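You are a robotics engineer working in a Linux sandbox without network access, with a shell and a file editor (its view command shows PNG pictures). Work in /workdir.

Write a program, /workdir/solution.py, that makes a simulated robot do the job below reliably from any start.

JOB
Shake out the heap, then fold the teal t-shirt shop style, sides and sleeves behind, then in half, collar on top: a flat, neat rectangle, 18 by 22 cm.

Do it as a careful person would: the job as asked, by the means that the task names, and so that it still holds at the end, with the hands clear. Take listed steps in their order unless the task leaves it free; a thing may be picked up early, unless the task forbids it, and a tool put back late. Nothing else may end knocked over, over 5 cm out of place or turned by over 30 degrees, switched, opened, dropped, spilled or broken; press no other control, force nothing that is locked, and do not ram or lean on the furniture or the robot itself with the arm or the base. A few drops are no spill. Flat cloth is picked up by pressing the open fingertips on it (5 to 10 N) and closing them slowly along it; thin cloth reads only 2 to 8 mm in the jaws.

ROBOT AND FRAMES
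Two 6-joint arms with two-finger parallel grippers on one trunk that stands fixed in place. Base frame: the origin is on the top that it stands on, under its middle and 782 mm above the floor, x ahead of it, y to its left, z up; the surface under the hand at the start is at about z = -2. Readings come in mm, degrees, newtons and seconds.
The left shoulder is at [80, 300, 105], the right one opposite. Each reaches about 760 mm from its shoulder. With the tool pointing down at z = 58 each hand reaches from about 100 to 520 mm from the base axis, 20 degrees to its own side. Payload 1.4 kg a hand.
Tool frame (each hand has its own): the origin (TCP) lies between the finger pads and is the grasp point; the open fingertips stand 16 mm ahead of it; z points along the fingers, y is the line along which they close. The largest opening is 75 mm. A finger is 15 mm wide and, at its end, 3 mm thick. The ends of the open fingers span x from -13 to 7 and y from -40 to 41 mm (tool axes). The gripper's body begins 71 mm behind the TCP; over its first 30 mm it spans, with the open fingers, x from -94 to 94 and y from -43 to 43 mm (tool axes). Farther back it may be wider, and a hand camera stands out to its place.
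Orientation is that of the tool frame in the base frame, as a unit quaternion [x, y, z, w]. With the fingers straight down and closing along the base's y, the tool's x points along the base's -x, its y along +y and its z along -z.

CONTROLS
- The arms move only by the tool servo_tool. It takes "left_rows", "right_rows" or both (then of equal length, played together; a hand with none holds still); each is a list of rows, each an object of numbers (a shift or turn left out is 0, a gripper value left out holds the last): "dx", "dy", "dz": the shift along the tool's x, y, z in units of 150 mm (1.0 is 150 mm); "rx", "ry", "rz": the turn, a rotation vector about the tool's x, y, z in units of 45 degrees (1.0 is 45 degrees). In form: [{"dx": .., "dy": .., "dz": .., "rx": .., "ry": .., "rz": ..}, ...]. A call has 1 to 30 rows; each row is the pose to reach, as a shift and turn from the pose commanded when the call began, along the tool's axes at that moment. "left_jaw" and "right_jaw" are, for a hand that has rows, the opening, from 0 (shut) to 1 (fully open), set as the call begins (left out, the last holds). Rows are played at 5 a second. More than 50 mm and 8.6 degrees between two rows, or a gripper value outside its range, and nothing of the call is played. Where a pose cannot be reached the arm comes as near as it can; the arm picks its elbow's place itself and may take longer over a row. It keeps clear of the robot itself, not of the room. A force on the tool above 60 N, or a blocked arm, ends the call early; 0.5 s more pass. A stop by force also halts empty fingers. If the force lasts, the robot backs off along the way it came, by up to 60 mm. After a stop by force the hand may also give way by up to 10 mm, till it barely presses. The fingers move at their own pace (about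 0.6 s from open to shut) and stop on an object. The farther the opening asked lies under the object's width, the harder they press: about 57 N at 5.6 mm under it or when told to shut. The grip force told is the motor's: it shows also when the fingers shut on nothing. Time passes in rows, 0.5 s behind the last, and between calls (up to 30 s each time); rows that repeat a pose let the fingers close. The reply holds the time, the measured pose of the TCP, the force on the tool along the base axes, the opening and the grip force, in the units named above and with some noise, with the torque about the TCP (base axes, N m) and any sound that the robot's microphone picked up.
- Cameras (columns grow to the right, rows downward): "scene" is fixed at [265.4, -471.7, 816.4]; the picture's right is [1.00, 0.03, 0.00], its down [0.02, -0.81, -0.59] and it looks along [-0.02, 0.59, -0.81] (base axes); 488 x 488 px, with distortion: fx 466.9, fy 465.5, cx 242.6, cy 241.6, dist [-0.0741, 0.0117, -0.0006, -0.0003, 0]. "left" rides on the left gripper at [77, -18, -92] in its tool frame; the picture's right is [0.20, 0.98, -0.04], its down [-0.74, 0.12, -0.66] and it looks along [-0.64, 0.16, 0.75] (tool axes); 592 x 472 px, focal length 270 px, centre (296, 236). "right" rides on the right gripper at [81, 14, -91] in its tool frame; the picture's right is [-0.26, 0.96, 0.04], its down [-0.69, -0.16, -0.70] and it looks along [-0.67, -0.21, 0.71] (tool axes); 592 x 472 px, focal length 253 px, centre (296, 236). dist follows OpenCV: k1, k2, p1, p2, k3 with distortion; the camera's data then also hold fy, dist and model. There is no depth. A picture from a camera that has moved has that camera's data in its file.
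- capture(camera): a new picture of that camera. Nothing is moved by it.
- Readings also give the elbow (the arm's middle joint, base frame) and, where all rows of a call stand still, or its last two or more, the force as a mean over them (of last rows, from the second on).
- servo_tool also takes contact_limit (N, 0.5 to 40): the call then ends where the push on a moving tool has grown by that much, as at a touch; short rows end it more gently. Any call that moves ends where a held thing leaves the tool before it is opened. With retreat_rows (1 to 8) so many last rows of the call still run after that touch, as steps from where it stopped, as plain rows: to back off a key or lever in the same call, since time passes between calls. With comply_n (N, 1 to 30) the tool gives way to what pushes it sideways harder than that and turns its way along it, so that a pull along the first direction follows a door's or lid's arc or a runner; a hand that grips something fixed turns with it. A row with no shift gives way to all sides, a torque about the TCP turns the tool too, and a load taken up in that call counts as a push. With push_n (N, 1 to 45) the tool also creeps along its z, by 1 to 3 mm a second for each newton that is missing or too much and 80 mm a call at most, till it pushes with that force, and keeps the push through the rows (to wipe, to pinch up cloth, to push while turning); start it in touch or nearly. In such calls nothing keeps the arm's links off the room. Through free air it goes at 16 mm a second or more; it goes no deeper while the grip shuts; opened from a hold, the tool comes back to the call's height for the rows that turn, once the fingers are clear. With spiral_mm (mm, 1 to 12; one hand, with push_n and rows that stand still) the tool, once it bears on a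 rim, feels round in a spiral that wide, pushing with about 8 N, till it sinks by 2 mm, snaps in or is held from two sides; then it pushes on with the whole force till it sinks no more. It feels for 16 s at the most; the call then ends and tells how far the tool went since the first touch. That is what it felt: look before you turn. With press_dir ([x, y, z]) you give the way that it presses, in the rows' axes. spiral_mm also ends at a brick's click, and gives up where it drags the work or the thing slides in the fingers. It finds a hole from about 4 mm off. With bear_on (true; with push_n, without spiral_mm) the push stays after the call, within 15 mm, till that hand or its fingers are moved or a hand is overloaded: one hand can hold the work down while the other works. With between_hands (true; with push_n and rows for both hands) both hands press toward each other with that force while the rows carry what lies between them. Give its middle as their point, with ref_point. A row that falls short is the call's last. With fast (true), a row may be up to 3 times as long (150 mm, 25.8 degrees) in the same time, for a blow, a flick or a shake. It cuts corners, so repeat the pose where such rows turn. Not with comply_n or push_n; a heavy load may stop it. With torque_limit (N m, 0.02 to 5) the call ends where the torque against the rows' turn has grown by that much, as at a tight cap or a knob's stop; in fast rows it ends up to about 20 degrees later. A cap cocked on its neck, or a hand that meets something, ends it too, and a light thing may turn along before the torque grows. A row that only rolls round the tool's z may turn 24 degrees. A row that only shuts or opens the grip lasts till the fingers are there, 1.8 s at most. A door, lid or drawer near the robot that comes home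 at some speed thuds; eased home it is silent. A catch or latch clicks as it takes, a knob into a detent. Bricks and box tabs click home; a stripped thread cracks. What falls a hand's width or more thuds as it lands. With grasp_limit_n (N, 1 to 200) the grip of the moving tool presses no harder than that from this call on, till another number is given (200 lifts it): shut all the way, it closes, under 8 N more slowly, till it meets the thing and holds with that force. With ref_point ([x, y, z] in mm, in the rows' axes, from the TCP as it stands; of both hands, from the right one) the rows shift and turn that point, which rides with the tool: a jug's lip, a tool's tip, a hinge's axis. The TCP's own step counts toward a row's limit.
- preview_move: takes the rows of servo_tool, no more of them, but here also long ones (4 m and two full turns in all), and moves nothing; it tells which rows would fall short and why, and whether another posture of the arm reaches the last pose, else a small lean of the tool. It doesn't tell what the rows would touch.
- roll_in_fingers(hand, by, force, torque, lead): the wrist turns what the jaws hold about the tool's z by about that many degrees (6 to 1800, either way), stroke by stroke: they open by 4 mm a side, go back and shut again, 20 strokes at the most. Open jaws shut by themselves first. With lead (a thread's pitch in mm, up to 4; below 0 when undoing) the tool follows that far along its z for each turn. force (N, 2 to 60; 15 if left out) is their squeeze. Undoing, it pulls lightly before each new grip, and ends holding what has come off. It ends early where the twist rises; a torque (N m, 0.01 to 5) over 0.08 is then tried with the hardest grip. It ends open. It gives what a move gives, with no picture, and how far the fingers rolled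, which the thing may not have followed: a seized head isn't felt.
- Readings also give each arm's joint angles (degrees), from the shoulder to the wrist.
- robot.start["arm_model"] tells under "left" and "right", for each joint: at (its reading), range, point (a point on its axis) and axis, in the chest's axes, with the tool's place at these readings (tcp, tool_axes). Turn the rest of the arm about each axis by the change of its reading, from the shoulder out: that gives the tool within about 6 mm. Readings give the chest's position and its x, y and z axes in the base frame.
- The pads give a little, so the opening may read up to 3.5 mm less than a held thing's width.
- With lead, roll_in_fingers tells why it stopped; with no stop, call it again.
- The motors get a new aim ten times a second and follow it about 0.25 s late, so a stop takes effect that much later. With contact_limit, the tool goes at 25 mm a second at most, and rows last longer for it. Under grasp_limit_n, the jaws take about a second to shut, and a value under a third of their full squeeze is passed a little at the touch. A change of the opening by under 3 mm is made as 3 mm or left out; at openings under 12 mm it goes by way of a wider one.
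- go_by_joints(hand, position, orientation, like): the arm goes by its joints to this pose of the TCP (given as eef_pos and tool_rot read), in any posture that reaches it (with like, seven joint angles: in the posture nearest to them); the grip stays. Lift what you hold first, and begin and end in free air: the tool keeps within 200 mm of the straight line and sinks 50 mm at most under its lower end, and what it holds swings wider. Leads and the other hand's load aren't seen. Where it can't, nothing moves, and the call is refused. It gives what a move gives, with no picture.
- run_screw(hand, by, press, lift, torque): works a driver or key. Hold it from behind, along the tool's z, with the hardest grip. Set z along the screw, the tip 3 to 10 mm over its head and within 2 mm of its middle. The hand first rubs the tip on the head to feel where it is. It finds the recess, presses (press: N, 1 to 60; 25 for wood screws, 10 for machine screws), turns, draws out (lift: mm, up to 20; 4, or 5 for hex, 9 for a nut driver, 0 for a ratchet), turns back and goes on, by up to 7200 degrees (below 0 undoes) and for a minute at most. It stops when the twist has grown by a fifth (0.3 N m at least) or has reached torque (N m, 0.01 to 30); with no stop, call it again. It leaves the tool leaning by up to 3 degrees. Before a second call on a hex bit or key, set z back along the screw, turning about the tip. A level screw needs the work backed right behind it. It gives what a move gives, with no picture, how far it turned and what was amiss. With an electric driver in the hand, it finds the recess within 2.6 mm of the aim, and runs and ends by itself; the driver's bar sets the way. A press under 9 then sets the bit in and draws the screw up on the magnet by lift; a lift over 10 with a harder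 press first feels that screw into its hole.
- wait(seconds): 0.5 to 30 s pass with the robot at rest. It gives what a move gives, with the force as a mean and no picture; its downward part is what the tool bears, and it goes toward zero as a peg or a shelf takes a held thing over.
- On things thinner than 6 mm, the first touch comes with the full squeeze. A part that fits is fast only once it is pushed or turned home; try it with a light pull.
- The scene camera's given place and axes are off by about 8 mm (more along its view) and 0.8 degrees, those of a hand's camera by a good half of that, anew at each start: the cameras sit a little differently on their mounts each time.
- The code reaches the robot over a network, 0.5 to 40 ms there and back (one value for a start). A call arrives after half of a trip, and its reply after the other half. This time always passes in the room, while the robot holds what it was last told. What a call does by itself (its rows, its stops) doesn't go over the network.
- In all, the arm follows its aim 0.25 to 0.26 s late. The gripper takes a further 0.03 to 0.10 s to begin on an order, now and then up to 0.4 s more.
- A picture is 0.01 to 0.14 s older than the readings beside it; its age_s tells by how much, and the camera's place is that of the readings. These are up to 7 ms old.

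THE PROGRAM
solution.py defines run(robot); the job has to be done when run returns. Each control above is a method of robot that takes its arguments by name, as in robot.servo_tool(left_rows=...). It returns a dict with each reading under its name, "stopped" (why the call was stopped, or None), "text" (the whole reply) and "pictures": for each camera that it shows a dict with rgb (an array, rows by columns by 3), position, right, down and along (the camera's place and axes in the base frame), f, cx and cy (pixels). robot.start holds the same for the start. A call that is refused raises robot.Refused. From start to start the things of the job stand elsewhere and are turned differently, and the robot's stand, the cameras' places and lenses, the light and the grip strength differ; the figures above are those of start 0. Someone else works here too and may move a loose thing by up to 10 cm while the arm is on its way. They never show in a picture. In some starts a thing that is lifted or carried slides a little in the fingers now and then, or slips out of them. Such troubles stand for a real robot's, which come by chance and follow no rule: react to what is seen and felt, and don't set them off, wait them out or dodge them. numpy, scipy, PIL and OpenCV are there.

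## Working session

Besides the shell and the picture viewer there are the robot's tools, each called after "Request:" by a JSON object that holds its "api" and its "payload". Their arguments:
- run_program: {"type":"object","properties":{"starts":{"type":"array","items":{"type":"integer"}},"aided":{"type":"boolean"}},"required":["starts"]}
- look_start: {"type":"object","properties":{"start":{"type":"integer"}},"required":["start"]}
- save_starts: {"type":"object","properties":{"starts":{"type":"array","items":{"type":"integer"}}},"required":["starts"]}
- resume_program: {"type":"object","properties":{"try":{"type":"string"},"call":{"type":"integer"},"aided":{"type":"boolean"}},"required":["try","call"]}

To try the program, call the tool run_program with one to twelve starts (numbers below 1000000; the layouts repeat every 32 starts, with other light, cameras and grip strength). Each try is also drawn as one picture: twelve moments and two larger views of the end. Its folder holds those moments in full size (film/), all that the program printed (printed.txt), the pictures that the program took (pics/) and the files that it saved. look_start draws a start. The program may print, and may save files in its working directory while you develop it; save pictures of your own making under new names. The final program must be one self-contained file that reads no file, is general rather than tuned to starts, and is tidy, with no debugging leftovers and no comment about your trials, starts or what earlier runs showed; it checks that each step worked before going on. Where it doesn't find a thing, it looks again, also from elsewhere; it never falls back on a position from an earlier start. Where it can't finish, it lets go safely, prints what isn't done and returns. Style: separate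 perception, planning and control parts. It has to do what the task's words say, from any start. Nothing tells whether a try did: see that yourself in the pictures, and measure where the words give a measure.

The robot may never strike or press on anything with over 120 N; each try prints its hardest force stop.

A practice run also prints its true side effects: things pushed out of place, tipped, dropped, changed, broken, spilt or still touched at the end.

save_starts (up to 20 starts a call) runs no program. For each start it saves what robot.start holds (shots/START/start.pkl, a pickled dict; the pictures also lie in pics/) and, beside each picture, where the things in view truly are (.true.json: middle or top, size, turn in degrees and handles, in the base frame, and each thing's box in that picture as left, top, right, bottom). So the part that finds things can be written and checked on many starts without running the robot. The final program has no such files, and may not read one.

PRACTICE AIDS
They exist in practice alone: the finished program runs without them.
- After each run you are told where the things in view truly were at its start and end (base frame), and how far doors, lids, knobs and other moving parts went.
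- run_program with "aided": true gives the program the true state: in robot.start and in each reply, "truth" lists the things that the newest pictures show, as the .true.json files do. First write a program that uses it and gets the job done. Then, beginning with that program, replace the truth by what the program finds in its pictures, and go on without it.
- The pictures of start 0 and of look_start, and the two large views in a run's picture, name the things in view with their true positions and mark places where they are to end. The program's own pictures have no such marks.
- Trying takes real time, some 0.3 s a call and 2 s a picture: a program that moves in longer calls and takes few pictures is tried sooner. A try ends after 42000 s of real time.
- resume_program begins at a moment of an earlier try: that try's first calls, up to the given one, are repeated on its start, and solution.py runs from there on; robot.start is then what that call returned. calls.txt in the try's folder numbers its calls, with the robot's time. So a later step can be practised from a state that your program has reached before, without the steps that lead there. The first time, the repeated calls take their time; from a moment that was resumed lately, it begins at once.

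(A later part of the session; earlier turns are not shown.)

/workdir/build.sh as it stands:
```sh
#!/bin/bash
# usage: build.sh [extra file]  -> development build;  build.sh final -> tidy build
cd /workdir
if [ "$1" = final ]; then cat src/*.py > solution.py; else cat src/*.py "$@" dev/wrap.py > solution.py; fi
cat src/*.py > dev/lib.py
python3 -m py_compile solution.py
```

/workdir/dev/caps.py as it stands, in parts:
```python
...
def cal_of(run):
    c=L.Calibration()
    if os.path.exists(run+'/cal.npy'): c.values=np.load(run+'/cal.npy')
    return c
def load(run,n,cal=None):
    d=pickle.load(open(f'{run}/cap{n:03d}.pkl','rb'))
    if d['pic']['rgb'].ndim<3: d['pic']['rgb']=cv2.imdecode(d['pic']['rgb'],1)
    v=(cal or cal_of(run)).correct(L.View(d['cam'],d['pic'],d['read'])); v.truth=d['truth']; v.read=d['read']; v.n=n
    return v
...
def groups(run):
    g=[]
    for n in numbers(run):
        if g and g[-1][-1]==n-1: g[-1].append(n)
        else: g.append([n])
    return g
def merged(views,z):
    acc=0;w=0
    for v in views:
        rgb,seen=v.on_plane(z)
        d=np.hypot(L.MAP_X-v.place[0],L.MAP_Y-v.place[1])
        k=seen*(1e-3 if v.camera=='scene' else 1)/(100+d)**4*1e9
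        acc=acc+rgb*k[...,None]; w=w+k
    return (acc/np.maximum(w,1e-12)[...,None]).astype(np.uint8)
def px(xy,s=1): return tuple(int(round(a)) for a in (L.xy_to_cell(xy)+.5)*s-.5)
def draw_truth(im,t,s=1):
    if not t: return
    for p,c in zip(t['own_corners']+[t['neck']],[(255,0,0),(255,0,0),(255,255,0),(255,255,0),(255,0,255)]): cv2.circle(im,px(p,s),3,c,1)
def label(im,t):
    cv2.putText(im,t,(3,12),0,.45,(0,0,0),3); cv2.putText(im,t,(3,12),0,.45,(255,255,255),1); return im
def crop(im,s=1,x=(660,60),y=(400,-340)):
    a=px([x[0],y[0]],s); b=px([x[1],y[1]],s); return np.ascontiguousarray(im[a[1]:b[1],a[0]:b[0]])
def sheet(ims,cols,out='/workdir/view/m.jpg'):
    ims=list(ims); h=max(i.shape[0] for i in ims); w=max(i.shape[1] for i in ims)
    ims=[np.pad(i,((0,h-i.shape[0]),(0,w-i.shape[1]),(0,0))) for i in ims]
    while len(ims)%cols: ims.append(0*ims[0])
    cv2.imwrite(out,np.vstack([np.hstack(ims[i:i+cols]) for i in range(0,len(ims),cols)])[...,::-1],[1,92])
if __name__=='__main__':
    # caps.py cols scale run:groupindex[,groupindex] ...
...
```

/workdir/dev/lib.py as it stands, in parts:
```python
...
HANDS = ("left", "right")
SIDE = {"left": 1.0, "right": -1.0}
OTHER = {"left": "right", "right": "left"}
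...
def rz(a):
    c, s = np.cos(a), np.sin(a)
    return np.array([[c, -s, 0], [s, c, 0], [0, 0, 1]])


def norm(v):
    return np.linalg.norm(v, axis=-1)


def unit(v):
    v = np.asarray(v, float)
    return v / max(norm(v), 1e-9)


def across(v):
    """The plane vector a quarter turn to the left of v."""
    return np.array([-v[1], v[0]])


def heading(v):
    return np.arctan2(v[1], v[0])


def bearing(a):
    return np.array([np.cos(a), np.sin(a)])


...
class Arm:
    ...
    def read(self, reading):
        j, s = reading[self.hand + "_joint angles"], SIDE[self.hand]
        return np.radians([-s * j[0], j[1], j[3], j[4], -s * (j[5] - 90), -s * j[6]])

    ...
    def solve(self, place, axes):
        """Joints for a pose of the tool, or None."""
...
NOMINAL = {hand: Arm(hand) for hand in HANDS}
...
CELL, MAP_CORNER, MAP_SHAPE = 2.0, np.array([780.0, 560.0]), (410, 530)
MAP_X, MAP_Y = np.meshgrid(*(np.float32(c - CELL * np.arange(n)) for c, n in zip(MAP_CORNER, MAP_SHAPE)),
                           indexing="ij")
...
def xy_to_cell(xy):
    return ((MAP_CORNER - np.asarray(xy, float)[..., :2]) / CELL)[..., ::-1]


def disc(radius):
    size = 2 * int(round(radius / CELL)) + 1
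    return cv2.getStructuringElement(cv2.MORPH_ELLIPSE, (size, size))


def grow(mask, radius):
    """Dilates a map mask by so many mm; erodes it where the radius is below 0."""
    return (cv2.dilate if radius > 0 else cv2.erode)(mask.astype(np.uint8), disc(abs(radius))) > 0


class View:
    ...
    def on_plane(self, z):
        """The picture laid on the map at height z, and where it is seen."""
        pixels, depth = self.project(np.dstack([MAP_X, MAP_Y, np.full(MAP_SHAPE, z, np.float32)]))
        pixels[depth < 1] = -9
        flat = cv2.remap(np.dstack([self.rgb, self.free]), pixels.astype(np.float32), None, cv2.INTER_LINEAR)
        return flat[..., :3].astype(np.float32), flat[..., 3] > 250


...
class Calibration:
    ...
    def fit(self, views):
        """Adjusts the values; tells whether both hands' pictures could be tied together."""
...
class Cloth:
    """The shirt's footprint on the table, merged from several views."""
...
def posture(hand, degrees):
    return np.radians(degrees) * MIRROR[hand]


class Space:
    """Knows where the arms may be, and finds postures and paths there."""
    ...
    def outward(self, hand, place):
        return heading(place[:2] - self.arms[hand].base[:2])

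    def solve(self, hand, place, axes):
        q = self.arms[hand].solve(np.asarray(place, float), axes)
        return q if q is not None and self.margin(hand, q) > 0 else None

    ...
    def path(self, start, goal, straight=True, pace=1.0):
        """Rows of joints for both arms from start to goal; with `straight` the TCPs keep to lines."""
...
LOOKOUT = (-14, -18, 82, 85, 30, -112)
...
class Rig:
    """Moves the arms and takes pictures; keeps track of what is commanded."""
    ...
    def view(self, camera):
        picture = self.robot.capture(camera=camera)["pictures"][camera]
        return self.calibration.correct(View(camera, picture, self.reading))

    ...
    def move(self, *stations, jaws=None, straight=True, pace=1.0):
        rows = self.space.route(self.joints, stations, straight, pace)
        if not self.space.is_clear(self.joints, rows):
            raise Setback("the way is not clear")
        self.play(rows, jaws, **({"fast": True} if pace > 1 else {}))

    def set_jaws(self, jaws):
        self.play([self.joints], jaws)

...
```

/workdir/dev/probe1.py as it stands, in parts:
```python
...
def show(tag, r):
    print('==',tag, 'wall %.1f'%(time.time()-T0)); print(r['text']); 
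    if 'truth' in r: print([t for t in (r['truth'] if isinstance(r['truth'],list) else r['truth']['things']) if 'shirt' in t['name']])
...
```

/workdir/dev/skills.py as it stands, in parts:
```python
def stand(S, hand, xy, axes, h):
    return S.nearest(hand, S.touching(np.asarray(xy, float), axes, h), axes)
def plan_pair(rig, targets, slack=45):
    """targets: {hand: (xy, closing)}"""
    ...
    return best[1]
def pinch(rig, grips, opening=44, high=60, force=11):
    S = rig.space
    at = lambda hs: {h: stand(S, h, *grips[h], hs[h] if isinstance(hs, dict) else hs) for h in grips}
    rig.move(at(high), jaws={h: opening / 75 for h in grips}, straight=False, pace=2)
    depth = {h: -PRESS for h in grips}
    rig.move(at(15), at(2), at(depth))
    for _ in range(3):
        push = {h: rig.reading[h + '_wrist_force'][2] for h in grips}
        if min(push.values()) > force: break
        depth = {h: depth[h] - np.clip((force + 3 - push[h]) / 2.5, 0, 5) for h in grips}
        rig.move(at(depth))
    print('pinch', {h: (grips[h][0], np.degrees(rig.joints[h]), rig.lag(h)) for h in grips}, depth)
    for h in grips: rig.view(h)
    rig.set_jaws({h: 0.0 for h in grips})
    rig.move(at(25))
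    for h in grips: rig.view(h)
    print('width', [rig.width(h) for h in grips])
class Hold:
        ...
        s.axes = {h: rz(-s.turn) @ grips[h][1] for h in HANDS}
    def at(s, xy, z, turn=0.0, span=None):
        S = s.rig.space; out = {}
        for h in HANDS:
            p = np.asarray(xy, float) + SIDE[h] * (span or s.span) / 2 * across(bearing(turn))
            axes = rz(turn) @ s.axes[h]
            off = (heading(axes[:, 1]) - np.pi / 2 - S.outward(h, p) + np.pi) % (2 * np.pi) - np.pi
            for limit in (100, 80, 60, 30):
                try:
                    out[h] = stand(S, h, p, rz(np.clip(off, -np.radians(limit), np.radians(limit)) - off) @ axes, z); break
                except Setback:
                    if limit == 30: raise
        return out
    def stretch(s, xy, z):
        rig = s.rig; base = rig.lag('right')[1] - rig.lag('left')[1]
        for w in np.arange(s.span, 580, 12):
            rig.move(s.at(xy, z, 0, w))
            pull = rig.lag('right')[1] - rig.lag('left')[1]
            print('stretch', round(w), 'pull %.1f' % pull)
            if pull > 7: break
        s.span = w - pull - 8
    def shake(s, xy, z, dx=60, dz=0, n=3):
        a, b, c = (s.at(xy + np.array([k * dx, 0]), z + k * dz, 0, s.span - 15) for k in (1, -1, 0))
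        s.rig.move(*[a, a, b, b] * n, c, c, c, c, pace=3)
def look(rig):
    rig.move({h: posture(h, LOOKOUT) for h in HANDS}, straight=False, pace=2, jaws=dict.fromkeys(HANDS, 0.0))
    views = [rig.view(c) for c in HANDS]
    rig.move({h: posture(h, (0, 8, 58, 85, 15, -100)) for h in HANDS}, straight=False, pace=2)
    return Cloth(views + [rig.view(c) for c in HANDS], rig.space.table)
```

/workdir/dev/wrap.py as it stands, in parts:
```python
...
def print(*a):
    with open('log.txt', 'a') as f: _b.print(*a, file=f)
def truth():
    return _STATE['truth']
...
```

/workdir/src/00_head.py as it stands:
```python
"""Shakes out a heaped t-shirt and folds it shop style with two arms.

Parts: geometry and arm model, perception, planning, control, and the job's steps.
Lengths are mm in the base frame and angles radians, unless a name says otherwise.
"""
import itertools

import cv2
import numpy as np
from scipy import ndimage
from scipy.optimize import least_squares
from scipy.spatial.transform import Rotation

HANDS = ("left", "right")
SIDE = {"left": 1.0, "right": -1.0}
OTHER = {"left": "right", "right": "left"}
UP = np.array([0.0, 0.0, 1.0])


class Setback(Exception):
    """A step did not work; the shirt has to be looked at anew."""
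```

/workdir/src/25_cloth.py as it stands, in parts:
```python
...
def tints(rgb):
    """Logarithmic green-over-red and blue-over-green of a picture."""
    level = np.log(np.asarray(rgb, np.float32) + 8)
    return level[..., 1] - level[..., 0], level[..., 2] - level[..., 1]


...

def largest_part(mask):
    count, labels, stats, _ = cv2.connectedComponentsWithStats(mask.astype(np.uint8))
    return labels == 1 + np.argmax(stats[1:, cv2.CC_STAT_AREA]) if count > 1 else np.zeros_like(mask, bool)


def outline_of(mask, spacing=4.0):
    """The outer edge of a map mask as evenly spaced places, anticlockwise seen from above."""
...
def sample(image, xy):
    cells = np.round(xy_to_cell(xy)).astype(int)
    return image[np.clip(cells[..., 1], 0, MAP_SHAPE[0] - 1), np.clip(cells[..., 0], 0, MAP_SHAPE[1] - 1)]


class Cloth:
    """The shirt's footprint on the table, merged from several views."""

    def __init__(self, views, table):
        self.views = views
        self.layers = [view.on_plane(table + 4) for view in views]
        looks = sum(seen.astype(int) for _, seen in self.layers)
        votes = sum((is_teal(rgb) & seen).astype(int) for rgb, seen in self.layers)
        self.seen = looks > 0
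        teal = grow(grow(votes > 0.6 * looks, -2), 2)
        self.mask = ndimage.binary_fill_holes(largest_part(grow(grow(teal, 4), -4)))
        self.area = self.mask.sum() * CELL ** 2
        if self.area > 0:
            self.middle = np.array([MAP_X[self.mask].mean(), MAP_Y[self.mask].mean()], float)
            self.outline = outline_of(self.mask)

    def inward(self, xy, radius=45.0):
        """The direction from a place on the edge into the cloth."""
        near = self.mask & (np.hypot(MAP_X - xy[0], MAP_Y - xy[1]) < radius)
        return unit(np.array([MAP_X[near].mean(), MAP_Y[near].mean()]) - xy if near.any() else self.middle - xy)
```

```bash
cd /workdir && cat > dev/show.py <<'E'
# show.py cols w run:items   items: gN = merged map of group N, N = raw capture N, rN = raw pictures of group N
from caps import *
cols=int(sys.argv[1]); w=int(sys.argv[2]); ims=[]
for a in sys.argv[3:]:
    pat,items=a.split(':')
    for run in sorted(glob.glob('/workdir/runs/'+pat)):
        G=groups(run); cal=cal_of(run); nm=run.split('start')[-1]
        for it in items.split(','):
          try:
            if it[0]=='g':
                V=[load(run,n,cal) for k in it[1:].split('+') for n in G[int(k)]]; s=w/370
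                im=cv2.resize(merged(V,cal.table+4),None,fx=s,fy=s,interpolation=cv2.INTER_CUBIC if s>1 else cv2.INTER_AREA)
                draw_truth(im,V[0].truth,s); ims.append(label(crop(im,s),nm+' #%d'%V[0].n))
            else:
                for n in (G[int(it[1:])] if it[0]=='r' else [int(it)]):
                    v=load(run,n,cal); s=w/592; ims.append(label(cv2.resize(v.rgb,None,fx=s,fy=s,interpolation=cv2.INTER_AREA),nm+' #%d'%n))
          except (IndexError,FileNotFoundError): pass
sheet(ims,cols)
E
python3 dev/show.py 4 370 '010*:r1,r3,g-1+-2' '011*:r1,r3,g-1+-2'; cut -c1-200 runs/011_start4/log.txt
```

```text
  #1 t75.8 w397 l[393 1 73] F[-3 2 0] w43.6 r[192 -130 73] F[1 1 1] w44.3 | [183 -141 6][413 -15 5][340 307 6][339 83 -1][235 288 0] 0.54 44
  #2 t77.0 w402 l[394 0 15] F[1 -2 14] w43.6 r[191 -131 13] F[-5 0 27] w43.9 | [183 -143 6][413 -14 5][340 307 6][339 83 -1][235 288 0] 0.54 44
pinch {'left': (array([396.7, -10.2]), array([-42. ,  45.9,  66.3,  60.5,   4.3,  18.9]), array([-0.6, -1.1,  7.5])), 'right': (array([ 187.8, -124.7]), array([ 55.9,  -6.2, 136.8,  45.3,  -8.7, -63.6
  #5 t78.8 w416 l[395 0 15] F[1 -2 12] w3.2 r[204 -124 14] F[-1 1 22] w2.5 | [209 -130 10][402 -19 8][340 307 6][339 83 -1][235 288 0] 0.52 44
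  #6 t79.6 w421 l[394 2 36] F[-0 0 -1] w3.2 r[196 -130 37] F[-1 -0 -1] w2.5 | [199 -138 29][401 -18 26][340 307 6][339 82 -1][235 288 0] 0.53 44
width [3.2, 2.5]
  #9 t82.8 w444 l[298 145 505] F[0 -1 -3] w2.9 r[304 -88 510] F[1 1 1] w2.5 | [307 -83 508][306 143 524][363 192 189][359 -125 195][264 73 105] 0.20 528
  #10 t83.6 w449 l[298 149 504] F[-1 -1 2] w2.9 r[304 -93 511] F[-2 0 -2] w2.5 | [307 -88 509][307 147 523][397 159 194][346 -108 180][280 67 103] 0.18 527
stretch 238 pull 0.9
  #11 t84.3 w454 l[298 156 504] F[0 -1 2] w2.9 r[306 -99 511] F[0 0 -0] w2.5 | [309 -94 509][306 155 523][375 209 192][361 -92 179][281 67 104] 0.16 527
stretch 250 pull 0.1
  #12 t85.1 w458 l[298 163 503] F[-0 -1 2] w2.9 r[305 -104 511] F[1 2 3] w2.5 | [309 -101 509][306 162 521][377 204 188][361 -103 179][288 67 105] 0.15 526
stretch 262 pull -0.6
  #13 t85.8 w463 l[298 167 505] F[-0 -0 -2] w2.9 r[305 -109 510] F[-1 0 -3] w2.5 | [308 -104 509][306 166 524][369 222 191][348 -110 178][294 73 108] 0.15 529
stretch 274 pull 3.0
  #14 t86.7 w468 l[296 172 505] F[-1 -2 -2] w3.2 r[304 -113 510] F[-0 0 -2] w2.5 | [307 -108 509][304 171 524][364 228 190][343 -107 177][298 74 110] 0.14 529
stretch 286 pull 5.7
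  #15 t87.4 w473 l[297 176 504] F[-1 -3 -2] w3.2 r[305 -117 512] F[1 3 2] w2.5 | [308 -112 510][305 175 524][357 237 189][343 -104 178][297 69 113] 0.14 528
stretch 298 pull 9.2
  #17 t91.2 w496 l[297 164 506] F[-1 -1 -2] w2.9 r[305 -107 510] F[-1 -0 -1] w2.5 | [309 -103 508][304 163 525][365 254 196][384 -84 179][352 68 109] 0.20 529
  #19 t96.6 w530 l[139 168 27] F[1 -1 2] w2.9 r[147 -103 25] F[-0 -0 -1] w2.5 | [154 -106 16][153 163 18][417 266 4][417 -167 12][478 70 2] 0.81 32
  #21 t97.8 w538 l[136 177 26] F[-0 0 -1] w45.4 r[145 -111 24] F[-0 -1 -0] w45.0 | [148 -102 25][151 156 20][417 266 4][417 -167 12][478 70 2] 0.81 32
  #22 t98.8 w543 l[137 187 92] F[-1 -1 -1] w45.4 r[146 -122 91] F[-0 1 -2] w45.0 | [149 -98 24][153 158 24][417 266 4][417 -167 12][478 70 2] 0.81 35
  #23 t102.6 w548 l[272 126 356] F[-1 -1 -2] w0.0 r[274 -125 356] F[-0 1 -3] w0.0 | [149 -98 24][153 158 24][417 266 4][417 -167 12][478 70 2] 0.81 35
  #26 t103.8 w550 l[429 212 333] F[-2 -1 -3] w0.0 r[433 -217 332] F[-1 1 -2] w0.0 | [149 -98 24][153 158 24][417 266 4][417 -167 12][478 70 2] 0.81 35
```

View /workdir/view/m.jpg

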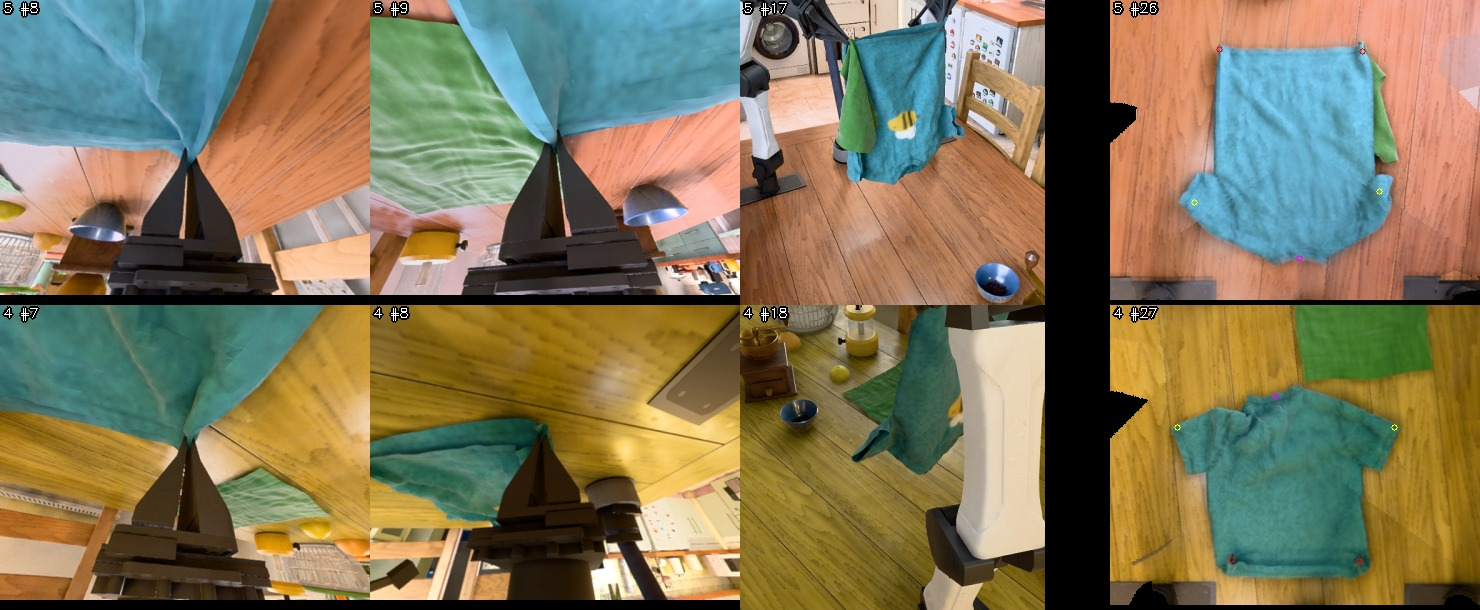

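```bash
cd /workdir && ls shots/0 shots/0/pics && python3 - <<'E'
import sys,json; sys.path.insert(0,'dev')
from caps import *
lay={}
im=np.full((410*2,530*2,3),255,np.uint8)
for s in range(32):
    T={}
    for f in glob.glob(f'shots/{s}/pics/*.true.json'):
        d=json.load(open(f)); d=d if isinstance(d,list) else d.get('things',d)
        for t in d: T[t['name']]=t
    lay[s]=T
    for n,t in T.items():
        if 'napkin' in n: cv2.polylines(im,[np.array([px(p,2) for p in t['own_corners']])],True,(0,160,0),1)
        elif 'shirt' not in n and 'corners' in t and t['centre'][2]>-20:
            cv2.polylines(im,[cv2.convexHull(np.array([px(p,2) for p in t['corners']]))],True,(0,0,255),1)
        elif 'shirt' not in n and t.get('centre',[0,0,-99])[2]>-20: cv2.circle(im,px(t['centre'],2),50 if 'bowl' in n else 25,(0,0,255) if 'bowl' in n else (200,150,0),1)
for x in range(0,800,100): cv2.line(im,px([x,560],2),px([x,-500],2),(220,220,220)); cv2.putText(im,str(x),px([x,555],2),0,.4,(0,0,0))
for y in range(-400,600,100): cv2.line(im,px([780,y],2),px([-40,y],2),(220,220,220)); cv2.putText(im,str(y),px([-30,y],2),0,.4,(0,0,0))
cv2.circle(im,px([0,0],2),48,(0,0,0),2)
for g in (1,-1): cv2.rectangle(im,px([25,200*g],2),px([95,400*g],2),(0,0,0),2); cv2.circle(im,px([60,300*g],2),500,(255,0,0),1)
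pickle.dump(lay,open('dev/layouts.pkl','wb'))
sheet([cv2.resize(im,None,fx=.8,fy=.8,interpolation=cv2.INTER_AREA)],1)
print(sum(any('napkin' in n for n in T) for T in lay.values()), sorted({n for T in lay.values() for n in T}))
E
```

```text
shots/0:
pics
start.pkl

shots/0/pics:
000_left.json
000_left.png
000_left.true.json
000_right.json
000_right.png
000_right.true.json
000_scene.json
000_scene.png
000_scene.true.json
32 ['bean bowl', 'green napkin', 'lantern crank', 'lantern switch', 'lemon half', 'near right chair', 'teal t-shirt', 'wind-up lantern']
```

View /workdir/view/m.jpg

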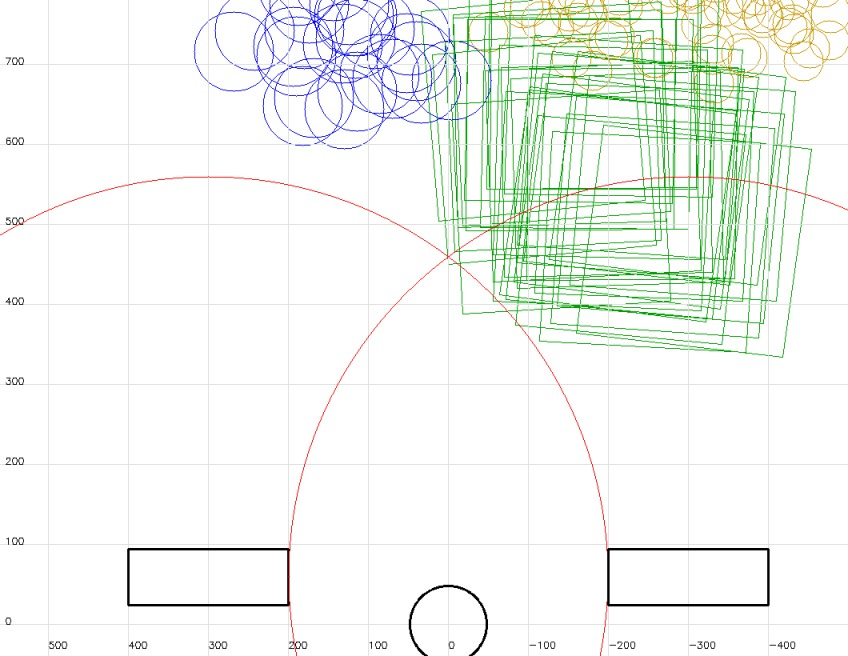

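```bash
cd /workdir && python3 - <<'E'
import sys; sys.path.insert(0,'dev')
from caps import *
ims=[]
for run in ('runs/011_start4','runs/010_start5'):
    G=groups(run); cal=cal_of(run); V=[load(run,n,cal) for n in G[-1]+G[-2]]
    s=2.5
    im=cv2.resize(merged(V,cal.table+4),None,fx=s,fy=s,interpolation=cv2.INTER_CUBIC)
    C=L.Cloth(V,cal.table); print(C.area)
    for p in C.outline: cv2.circle(im,px(p,s),0,(255,255,255),1)
    for x in range(100,700,100):
        for y in range(-300,400,100): cv2.drawMarker(im,px([x,y],s),(0,0,0),0,7)
    draw_truth(im,V[0].truth,s); ims.append(crop(im,s,(600,100),(300,-220)))
sheet(ims,2)
E
```

```text
120188.0
136668.0
```

View /workdir/view/m.jpg

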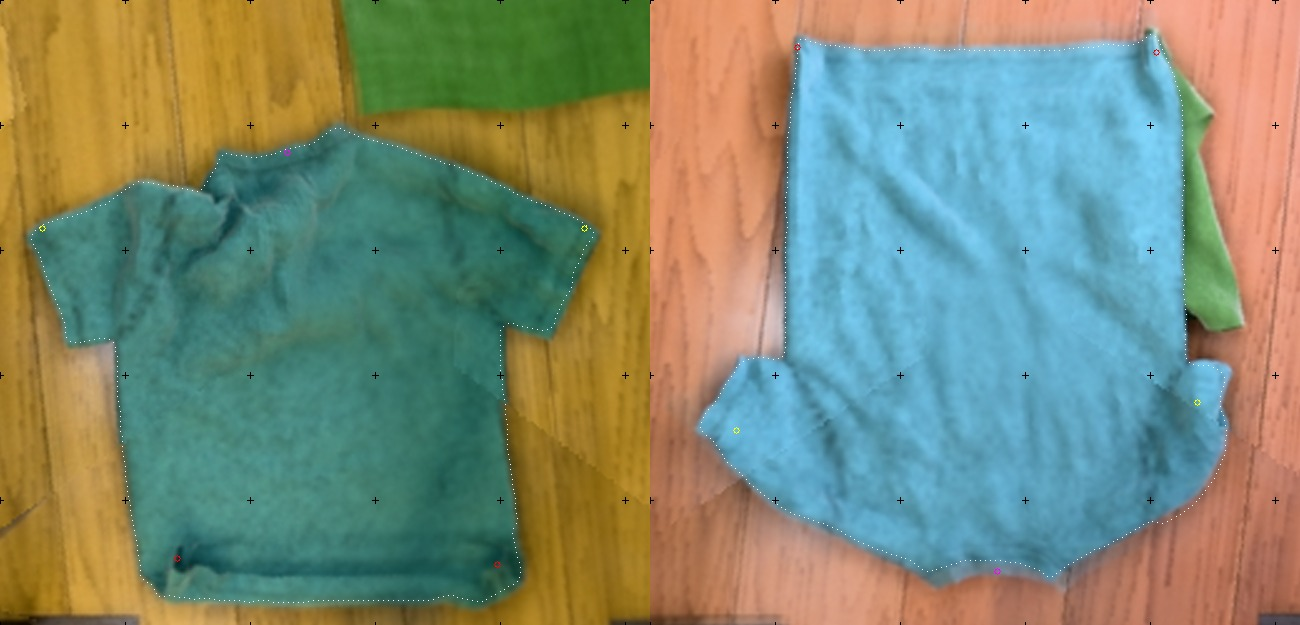

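```bash
cd /workdir && python3 - <<'E'
s=open('src/25_cloth.py').read()
i=s.index('class Cloth:')
s=s[:i]+'''def normals_of(outline, reach=3):
    """Outward directions along an anticlockwise outline."""
    along = np.roll(outline, -reach, 0) - np.roll(outline, reach, 0)
    return np.c_[along[:, 1], -along[:, 0]] / np.maximum(norm(along), 1e-9)[:, None]


def distance_to(mask):
    return CELL * cv2.distanceTransform((~mask).astype(np.uint8), cv2.DIST_L2, 5)


def paint(polygon):
    return cv2.fillPoly(np.zeros(MAP_SHAPE, np.uint8), [np.round(8 * xy_to_cell(polygon)).astype(np.int32)], 1, shift=3) > 0


class Cloth:
    """The shirt's footprint on the table, merged from several views, and the other things round it."""

    def __init__(self, views, table):
        self.views = views
        self.layers = [view.on_plane(table + 4) for view in views]
        self.looks = sum(seen.astype(int) for _, seen in self.layers)
        teal = largest_part(grow(grow(self._agreed(is_teal, 2), 4), -4))
        self.mask = ndimage.binary_fill_holes(teal)
        self.print_area = np.sum(grow(self.mask & ~teal & (self.looks > 0), -4)) * CELL ** 2
        self.others = self._agreed(is_foreign, 8) & ~grow(self.mask, 8)
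        self.area = self.mask.sum() * CELL ** 2
        if self.area > 0:
            self.middle = np.array([MAP_X[self.mask].mean(), MAP_Y[self.mask].mean()], float)
            self.outline = outline_of(self.mask)
            self.normals = normals_of(self.outline)

    def _agreed(self, test, least):
        votes = sum((test(rgb) & seen).astype(int) for rgb, seen in self.layers)
        return grow(grow(votes > 0.6 * self.looks, -least), least)

    def inward(self, xy, radius=45.0):
        """The direction from a place on the edge into the cloth."""
        near = self.mask & (np.hypot(MAP_X - xy[0], MAP_Y - xy[1]) < radius)
        return unit(np.array([MAP_X[near].mean(), MAP_Y[near].mean()]) - xy if near.any() else self.middle - xy)

    def corners(self, radius=40.0):
        """Places where the edge juts out, each with the angle that the cloth fills round it."""
        kernel = disc(radius).astype(np.float32)
        filled = 2 * np.pi * sample(cv2.filter2D(self.mask.astype(np.float32), -1, kernel / kernel.sum()), self.outline)
        filled = ndimage.gaussian_filter1d(filled, 1.0, mode="wrap")
        sharpest = (filled == ndimage.minimum_filter1d(filled, 19, mode="wrap")) & (filled < np.radians(160))
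        return list(zip(self.outline[sharpest], filled[sharpest]))

    def tip_near(self, xy, direction, radius):
        """The edge's farthest place in a direction, within a radius of xy, or None."""
        near = self.outline[norm(self.outline - xy) < radius]
        return near[np.argmax(near @ direction)] if len(near) else None


# Half of the flat shirt, as (across, from the hem up); the other half is its mirror image.
HEM_CORNER, ARMPIT, CUFF_LOW, CUFF_HIGH, SHOULDER_END, NECK_SIDE, NECK = HALF_SHIRT = np.array(
    [[156.0, 0], [156, 250], [193, 231], [245, 306], [153, 377], [53, 430], [0, 419]])
PATTERN = np.vstack([HALF_SHIRT, HALF_SHIRT[-2::-1] * [-1, 1]])
PATTERN_AREA = cv2.contourArea(PATTERN.astype(np.float32))
PATTERN_MIDDLE = np.array([0.0, 215.0])
PATTERN_EDGE = np.vstack([np.linspace(a, b, int(norm(b - a) / 4), endpoint=False)
                          for a, b in zip(PATTERN, np.roll(PATTERN, -1, 0))])
PATTERN_NORMALS = normals_of(PATTERN_EDGE, 2)


class Layout:
    """Where the flat pattern lies on the table: its middle, the heading from collar to hem, and its size."""

    def __init__(self, middle, hemward, scale=1.0):
        self.middle, self.hemward, self.scale = np.asarray(middle, float), hemward, scale
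        self.axes = np.array([across(bearing(hemward)), -bearing(hemward)])

    def place(self, points):
        return self.middle + self.scale * (np.asarray(points, float) - PATTERN_MIDDLE) @ self.axes

    def local(self, xy):
        return PATTERN_MIDDLE + (xy - self.middle) @ self.axes.T / self.scale


class Match:
    """The layout of the pattern that best explains a footprint, and how well it does."""

    def __init__(self, cloth):
        self.cloth = cloth
        self.layout = max(map(self._refine, self._guesses()), key=self._score)
        self.inside = paint(self.layout.place(PATTERN))
        self.cover = np.sum(self.inside & cloth.mask) / self.inside.sum()
        self.spill = np.sum(cloth.mask & ~grow(self.inside, 8)) / self.inside.sum()
        self.on_edge = self._agreement(self.layout) > 0.5

    def follows(self, a, b):
        """The share of the pattern's edge from corner a to corner b along which the cloth's edge runs."""
        return self.on_edge[norm(PATTERN_EDGE - a) + norm(PATTERN_EDGE - b) < norm(a - b) + 0.1].mean()

    def _guesses(self, count=12, step=8.0):
        outline, normals = self.cloth.outline[::2] - self.cloth.middle, self.cloth.normals[::2]
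        bins = np.arange(-240, 241, step)
        peaks = []
        for hemward in np.radians(np.arange(0, 360, 4)):
            trial = Layout((0, 0), hemward)
            i, j = np.nonzero(normals @ (PATTERN_NORMALS[::2] @ trial.axes).T > np.cos(np.radians(15)))
            shifts = outline[i] - trial.place(PATTERN_EDGE[::2])[j]
            votes = cv2.GaussianBlur(np.histogram2d(*shifts.T, bins=(bins, bins))[0], (0, 0), 1.2)
            _, top, _, cell = cv2.minMaxLoc(votes.T)
            peaks.append((top, Layout(self.cloth.middle + bins[list(cell)] + step / 2, hemward)))
        tops = np.array([top for top, _ in peaks])
        best = np.flatnonzero(tops == ndimage.maximum_filter1d(tops, 3, mode="wrap"))
        return [peaks[k][1] for k in best[np.argsort(-tops[best])][:count]]

    def _pairs(self, layout):
        """For each place on the pattern's edge: the offset to the cloth's edge, and how alike they run."""
        edge, normals = layout.place(PATTERN_EDGE), PATTERN_NORMALS @ layout.axes
        nearest = cKDTree(self.cloth.outline).query(edge)[1]
        alike = np.clip((np.sum(normals * self.cloth.normals[nearest], 1) - 0.8) / 0.15, 0, 1)
        return edge, normals, self.cloth.outline[nearest] - edge, alike

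    def _refine(self, layout):
        for tolerance in (20, 14, 10, 7, 7):
            edge, normals, offset, alike = self._pairs(layout)
            arm = edge - layout.middle
            jacobian = np.c_[normals, arm[:, 0] * normals[:, 1] - arm[:, 1] * normals[:, 0], np.sum(arm * normals, 1)]
            weighted = jacobian.T * alike * np.exp(-0.5 * (norm(offset) / tolerance) ** 2)
            prior = np.array([0.5, 0.5, 1e4, 1e6])
            change = np.linalg.solve(weighted @ jacobian + np.diag(prior),
                                     weighted @ np.sum(offset * normals, 1) + prior * [0, 0, 0, 1 - layout.scale])
            layout = Layout(layout.middle + change[:2], layout.hemward + change[2],
                            np.clip(layout.scale + change[3], 0.93, 1.07))
        return layout

    def _agreement(self, layout):
        _, _, offset, alike = self._pairs(layout)
        return alike * np.exp(-0.5 * (norm(offset) / 10) ** 2)

    def _score(self, layout):
        spill = np.sum(self.cloth.mask & ~paint(layout.place(PATTERN))) * CELL ** 2
        return self._agreement(layout).mean() - 2 * spill / PATTERN_AREA


'''
s=s.replace('''def largest_part''','''def is_foreign(rgb):
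    """Colours that the wooden table does not have."""
    green, blue = tints(rgb)
    return (green > 0.1) | (green + blue > 0.35)


def largest_part''')
open('src/25_cloth.py','w').write(s)
s=open('src/00_head.py').read()
s=s.replace("from scipy.optimize import least_squares\n","from scipy.spatial import cKDTree\n")
open('src/00_head.py','w').write(s)
E
cat > dev/fit.py <<'E'
# fit.py cols w run:g-1+-2,...
from caps import *
import time
def annotate(run,ns,w):
    cal=cal_of(run); V=[v for v in (load(run,n,cal) for n in ns) if v.camera!='scene']; s=w/370
    im=cv2.resize(merged(V,cal.table+4),None,fx=s,fy=s,interpolation=cv2.INTER_CUBIC if s>1 else cv2.INTER_AREA)
    t=time.time(); C=L.Cloth(V,cal.table); M=L.Match(C)
    for p,ok in zip(M.layout.place(L.PATTERN_EDGE),M.on_edge): cv2.circle(im,px(p,s),0,(255,255,255) if ok else (255,60,60),1)
    for p,a in C.corners(): cv2.putText(im,'%d'%np.degrees(a),px(p,s),0,.3,(0,0,0))
    draw_truth(im,V[0].truth,s)
    return label(crop(im,s),run.split('start')[-1]+' #%d c%.2f s%.2f e%.2f k%.2f p%d'%(V[0].n,M.cover,M.spill,M.on_edge.mean(),M.layout.scale,C.print_area))
if __name__=='__main__':
    cols=int(sys.argv[1]); w=int(sys.argv[2]); ims=[]
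    for a in sys.argv[3:]:
        pat,items=a.split(':')
        for run in sorted(glob.glob('/workdir/runs/'+pat)):
            G=groups(run)
            for it in items.split(','): ims.append(annotate(run,[n for k in it[1:].split('+') for n in G[int(k)]],w))
    sheet(ims,cols)
E
./build.sh dev/skills.py dev/exp2.py; time python3 dev/fit.py 4 370 '009*[0459]:g-1' '01[01]*:g-1+-2'
```

```text
real	0m1.456s
user	0m1.515s
sys	0m0.145s
```

View /workdir/view/m.jpg

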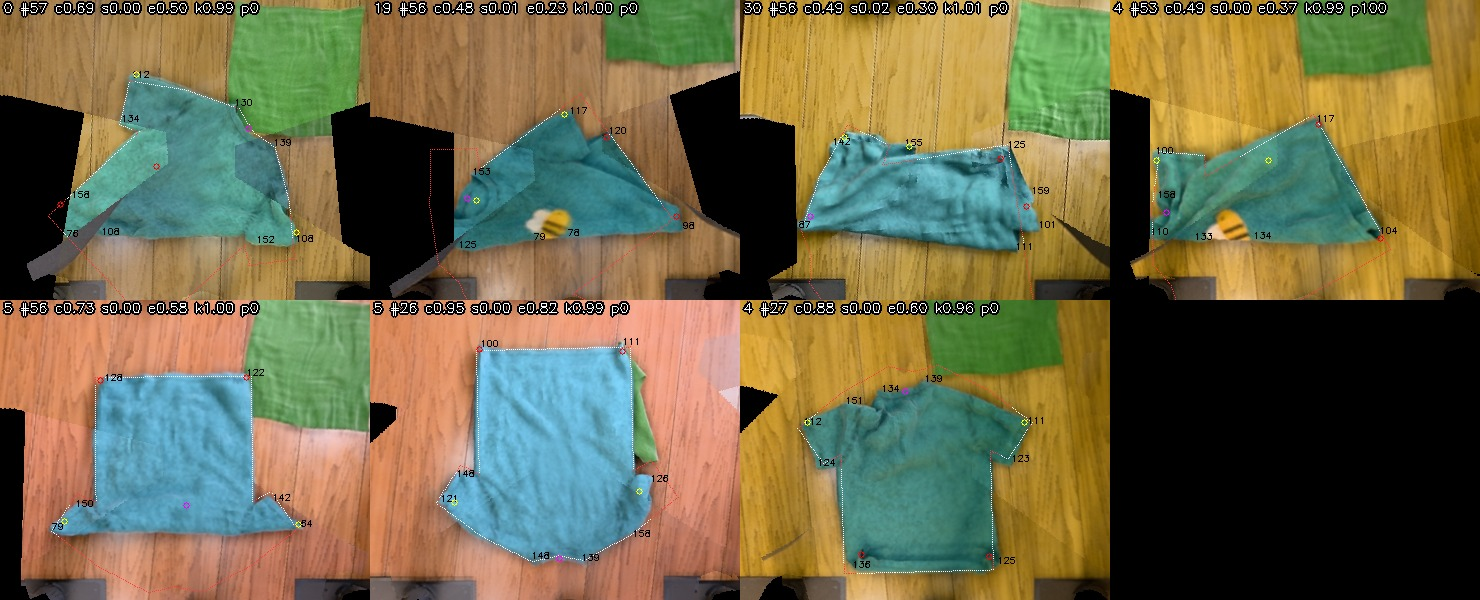

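```bash
cd /workdir && cat > src/35_places.py <<'E'
# ======================================================================================================
# Planning: where the shirt is laid
# ======================================================================================================

def excess(value, limit, tolerance):
    return np.maximum((value - limit) / tolerance, 0) ** 2


class Ground:
    """Maps of how badly each place suits lying cloth, a pinch or letting go; 1 is about the limit."""

    def __init__(self, others):
        self.to_others = distance_to(others) if others.any() else np.full(MAP_SHAPE, 999.0)
        to_mast = np.hypot(MAP_X, MAP_Y)
        reach = {hand: np.hypot(MAP_X - arm.base[0], MAP_Y - arm.base[1]) for hand, arm in NOMINAL.items()}
        self.lying = (excess(to_mast, 90, -30) + sum(excess(r, 110, -45) for r in reach.values())
                      + excess(MAP_X, 555, 30) + excess(MAP_X, 80, -50) + excess(np.abs(MAP_Y), 380, 40)
                      + 0.15 * excess(self.to_others, 20, -20))
        self.drop, self.pinch = {}, {}
        for hand, arm in NOMINAL.items():
            past_mast = (arm.base[0] * SIDE[hand] * -MAP_Y + abs(arm.base[1]) * MAP_X) / np.maximum(reach[hand], 1)
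            cramped = (excess(reach[hand], 240, -70) + excess(reach[OTHER[hand]], 220, -60) + excess(to_mast, 190, -60)
                       + excess(past_mast, 150, -45) * (reach[hand] > 230) + excess(np.abs(MAP_Y), 340, 60))
            self.drop[hand] = cramped + excess(reach[hand], 500, 90)
            self.pinch[hand] = cramped + excess(reach[hand], 440, 120) + excess(self.to_others, 75, -35)
        self.pinch[None] = np.minimum(*self.pinch.values())

    def best_layouts(self, headings, shape, needs):
        """For each heading the best layout and its cost, cheapest first. `needs` pairs maps with pattern points."""
        middles = np.array(list(itertools.product(range(200, 440, 10), range(-100, 230, 10))), float)
        found = []
        for hemward in headings:
            turned = Layout((0, 0), hemward)
            cost = sample(self.lying, middles[:, None] + turned.place(shape)).max(1) ** 2
            for image, point in needs:
                cost = cost + sample(image, middles + turned.place(point)) ** 2
            cost = np.sqrt(cost) + 1e-4 * norm(middles - (320, 50))
            found.append((cost.min(), Layout(middles[cost.argmin()], hemward)))
        return sorted(found, key=lambda item: item[0])


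E
./build.sh dev/skills.py dev/exp2.py; python3 - <<'E'
import sys; sys.path.insert(0,'dev')
from caps import *
lay=pickle.load(open('dev/layouts.pkl','rb'))
M=np.array([-1,1]); hem=L.HEM_CORNER+[-10,12]; cuff=np.array([210,275.]); col=np.array([65,410.]); end=np.array([65,20.])
for s in range(0,32):
    G=L.Ground(L.paint(np.array(lay[s]['green napkin']['own_corners'])))
    base=[(G.drop['left'],hem),(G.drop['right'],hem*M),(G.pinch['left'],col),(G.pinch['right'],col*M),(G.drop['left'],end),(G.drop['right'],end*M)]
    one=[(G.drop['left'],hem),(G.drop['right'],hem*M),(G.pinch[None],[0,410])]
    P=G.pinch; out=''
    for needs in (base+[(P['left'],hem),(P['right'],cuff),(P['left'],hem*M),(P['right'],cuff*M)],
                  base+[(P[None],hem),(P[None],cuff),(P[None],hem*M),(P[None],cuff*M)],
                  one+[(P[None],hem),(P[None],cuff),(P[None],hem*M),(P[None],cuff*M)],
                  base+[(P['left'],hem),(P['right'],cuff),(P['left'],cuff*M)]):
        c,l=G.best_layouts(np.radians(range(-20,90,5)),L.PATTERN_EDGE[::8],needs)[0]; out+='  %5.2f %s %3d |'%(c,l.middle.astype(int),np.degrees(l.hemward))
    if s%2==0: print('%2d'%s,np.array(lay[s]['green napkin']['own_corners'][2][:2],int),out)
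E
```

```text
 0 [404 -56]    3.59 [330  80]  14 |   2.45 [330 100]  10 |   1.39 [320 140]   5 |   1.40 [330   0]   0 |
 2 [496 -11]    2.83 [320 -10]  50 |   2.31 [310 -10]  50 |   0.81 [300  50] -20 |   1.40 [330   0]   0 |
 4 [505  13]    3.09 [320  10]  50 |   2.29 [320 -30] -10 |   0.71 [310  40] -20 |   1.40 [330   0]   0 |
 6 [388 -17]    4.97 [330 100]  20 |   3.47 [320 130]  14 |   2.01 [320 160]  10 |   1.40 [330   0]   0 |
 8 [475 -86]    2.64 [310 -10]  45 |   1.92 [330  90]   5 |   1.03 [330 120]   0 |   1.40 [330   0]   0 |
10 [375 -83]    3.05 [330  70]  10 |   1.72 [330  80]   5 |   0.92 [330 110]   0 |   1.40 [330   0]   0 |
12 [ 425 -151]    2.74 [320  40]   5 |   0.91 [340  30]   5 |   0.46 [330  80]  -5 |   1.40 [330   0]   0 |
14 [493 -21]    2.69 [320   0]  45 |   2.25 [310 -10]  50 |   0.87 [300  40] -20 |   1.40 [330   0]   0 |
16 [499 -18]    2.78 [310   0]  45 |   2.27 [310 -10]  50 |   0.75 [310  40] -20 |   1.40 [330   0]   0 |
18 [431 -98]    3.10 [310 -20]  35 |   1.81 [330  90]   5 |   0.95 [330 110]   0 |   1.40 [330   0]   0 |
20 [ 377 -127]    2.76 [330  40]  10 |   1.13 [340  50]   5 |   0.58 [330  90]  -5 |   1.40 [330   0]   0 |
22 [429 -56]    3.09 [310   0]  40 |   2.73 [320 110]  10 |   1.45 [320 140]   5 |   1.40 [330   0]   0 |
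24 [407 -71]    3.21 [330  60]  14 |   2.01 [330  80]  10 |   1.12 [330 120]   0 |   1.40 [330   0]   0 |
26 [ 457 -126]    2.77 [330  40]  10 |   1.17 [340  50]   5 |   0.60 [330 100]  -5 |   1.40 [330   0]   0 |
28 [496 -40]    2.54 [320 -10]  45 |   2.23 [310 -10]  45 |   0.83 [300  50] -20 |   1.40 [330   0]   0 |
30 [ 399 -135]    2.76 [330  40]  10 |   1.05 [330  40]   5 |   0.51 [330  90]  -5 |   1.40 [330   0]   0 |
```

```bash
cd /workdir && python3 - <<'E'
s=open('dev/skills.py').read()
s=s.replace("def pinch(rig, grips, opening=44, high=60, force=11):","def pinch(rig, grips, opening=44, high=60, force=11, inward=None):")
s=s.replace("""    rig.set_jaws({h: 0.0 for h in grips})
    rig.move(at(25))
""","""    if inward:
        for left in (0.5, 0.0):
            for h in grips:
                xy, axes = grips[h]; c = axes[:2, 1]; grips[h] = (xy + c * np.clip(2 * c @ inward[h], -1, 1) * opening / 4, axes)
            rig.move(at(depth), jaws={h: left * opening / 75 for h in grips})
    rig.set_jaws({h: 0.0 for h in grips})
    rig.move(at(10))
""")
s=s.replace("def at(s, xy, z, turn=0.0, span=None):","def at(s, xy, z, turn=0.0, span=None, flip=0.0):")
s=s.replace("axes = rz(turn) @ s.axes[h]\n","axes = rz(turn - 2 * flip * half_wrap(heading(s.axes[h][:, 1]))) @ s.axes[h]\n")
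s='''def half_wrap(a): return (a + np.pi / 2) % np.pi - np.pi / 2
def free_stand(S, h, p, axes, z):
    off = (heading(axes[:, 1]) - np.pi / 2 - S.outward(h, p) + np.pi) % (2 * np.pi) - np.pi
    for limit in (105, 85, 60, 30):
        try: return stand(S, h, p, rz(np.clip(off, -np.radians(limit), np.radians(limit)) - off) @ axes, z)
        except Setback:
            if limit == 30: raise
def fold(rig, grips, c, m, end=12, k=0.6, short=6, mirror=1.0):
    S = rig.space; st = []
    def at(al, dz=0, more=0):
        out = {}
        for h, (xy, axes) in grips.items():
            a = (c - xy) @ m; t = al / np.pi
            p = xy + m * (a * (1 - np.cos(al)) - short * t + more)
            out[h] = free_stand(S, h, p, rz(-2 * mirror * t * half_wrap(heading(axes[:, 1]) - heading(m))) @ axes, 8 + (end - 8) * t + k * a * np.sin(al) + dz)
        return out
    rig.move(*[at(al) for al in np.linspace(0, np.pi / 2, 7)[1:]]); rig.view('scene')
    rig.move(*[at(al) for al in np.linspace(np.pi / 2, np.pi, 7)[1:]])
    for h in grips: rig.view(h)
    rig.set_jaws({h: 0.4 for h in grips})
    rig.move(at(np.pi, 3, 15), at(np.pi, 10, 35), at(np.pi, 70, 35))
'''+s
open('dev/skills.py','w').write(s)
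E
cat > dev/exp3.py <<'E'
def run(robot):
    import os
    rig = Rig(robot); st = os.getcwd().split('start')[-1].split('_')[0]
    rig.calibration.values = np.load('/workdir/runs/009_start%s/cal.npy' % st); np.save('cal.npy', rig.calibration.values); rig.space = S = Space(rig.calibration)
    rig.joints = {h: posture(h, LOOKOUT) for h in HANDS}
    c = np.array(truth()['own_corners'])[:2, :2]; c = c[np.argsort(-c[:, 1])]
    u = unit(c[0] - c[1]); n = across(u); n *= np.sign(n @ (np.array(truth()['centre'][:2]) - c[0]))
    grips = plan_pair(rig, {h: (c[i] + 6 * n - SIDE[h] * 8 * u, n) for i, h in enumerate(HANDS)}, 60)
    pinch(rig, grips, 36); H = Hold(rig, grips); mid = np.array([300., 20])
    rig.move(H.at(H.middle * .5 + mid * .5, 250, H.turn / 2, H.span - 10), H.at(mid, 500, 0, H.span - 10))
    H.stretch(mid, 500); H.shake(mid, 500); rig.view('scene')
    rig.move(*[H.at([x, 20], z, flip=f) for x, z, f in ((125, 490, .5), (125, 420, .5), (300, 230, .5), (480, 50, 1), (555, 10, 1))])
    rig.set_jaws(dict.fromkeys(HANDS, 0.5))
    rig.move(H.at([580, 20], 14, flip=1), H.at([580, 20], 80, flip=1))
    cloth = look(rig); lay = Match(cloth).layout
    for h in HANDS:
        sg = np.array([SIDE[h], 1]); m = -SIDE[h] * lay.axes[0]
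        tip = cloth.tip_near(lay.place(np.array([220, 270]) * sg), -m, 60); inw = cloth.inward(tip)
        grips = plan_pair(rig, {h: (tip + 8 * inw, m)})
        pinch(rig, grips, 36, inward={h: m})
        fold(rig, grips, lay.place(np.array([88, 200]) * sg), m, 14)
        cloth = look(rig)
E
./build.sh dev/skills.py dev/exp3.py
```

```text
(no output)
```

Request:
{"api": "resume_program", "payload": {"try": "009_start4", "call": 52, "aided": true}}

```text
start 4: the program ran to its end; ended at 98 s after 20 calls; force stops 0; side effects: child tee is still touched; picture: runs/012_start4/film.png
truly, at the start (base frame, mm): teal t-shirt middle [359.0, 353.0, 28.0], its own corners (two of the hem, then the upper outer ends) [[377.0, 428.0, -1.0], [373.0, 396.0, 11.0], [285.0, 428.0, -1.0], [441.0, 324.0, -1.0]], the middle of its top edge [259.0, 316.0, 2.0], 19% lying open; green napkin middle [644.0, -104.0, -2.0], its own corners [[793.0, -224.0, -2.0], [767.0, 35.0, -1.0], [505.0, 13.0, -2.0], [531.0, -246.0, -1.0]], 100% lying open; bean bowl middle [722.0, 194.0, 23.0], turned 152.0 degrees
truly, at the end (base frame, mm): teal t-shirt middle [328.0, 34.0, 296.0], its own corners (two of the hem, then the upper outer ends) [[297.0, -123.0, 513.0], [307.0, 178.0, 508.0], [357.0, 216.0, 165.0], [315.0, -149.0, 182.0]], the middle of its top edge [379.0, 44.0, 103.0], 21% lying open
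824, in stand
    return S.nearest(hand, S.touching(np.asarray(xy, float), axes, h), axes)
           ~~~~~~~~~^^^^^^^^^^^^^^^^^^^^^^^^^^^^^^^^^^^^^^^^^^^^^^^^^^^^^^^^
  File "solution.py", line 606, in nearest
    raise Setback("a place is out of reach")
<run_path>.Setback: a place is out of reach
```

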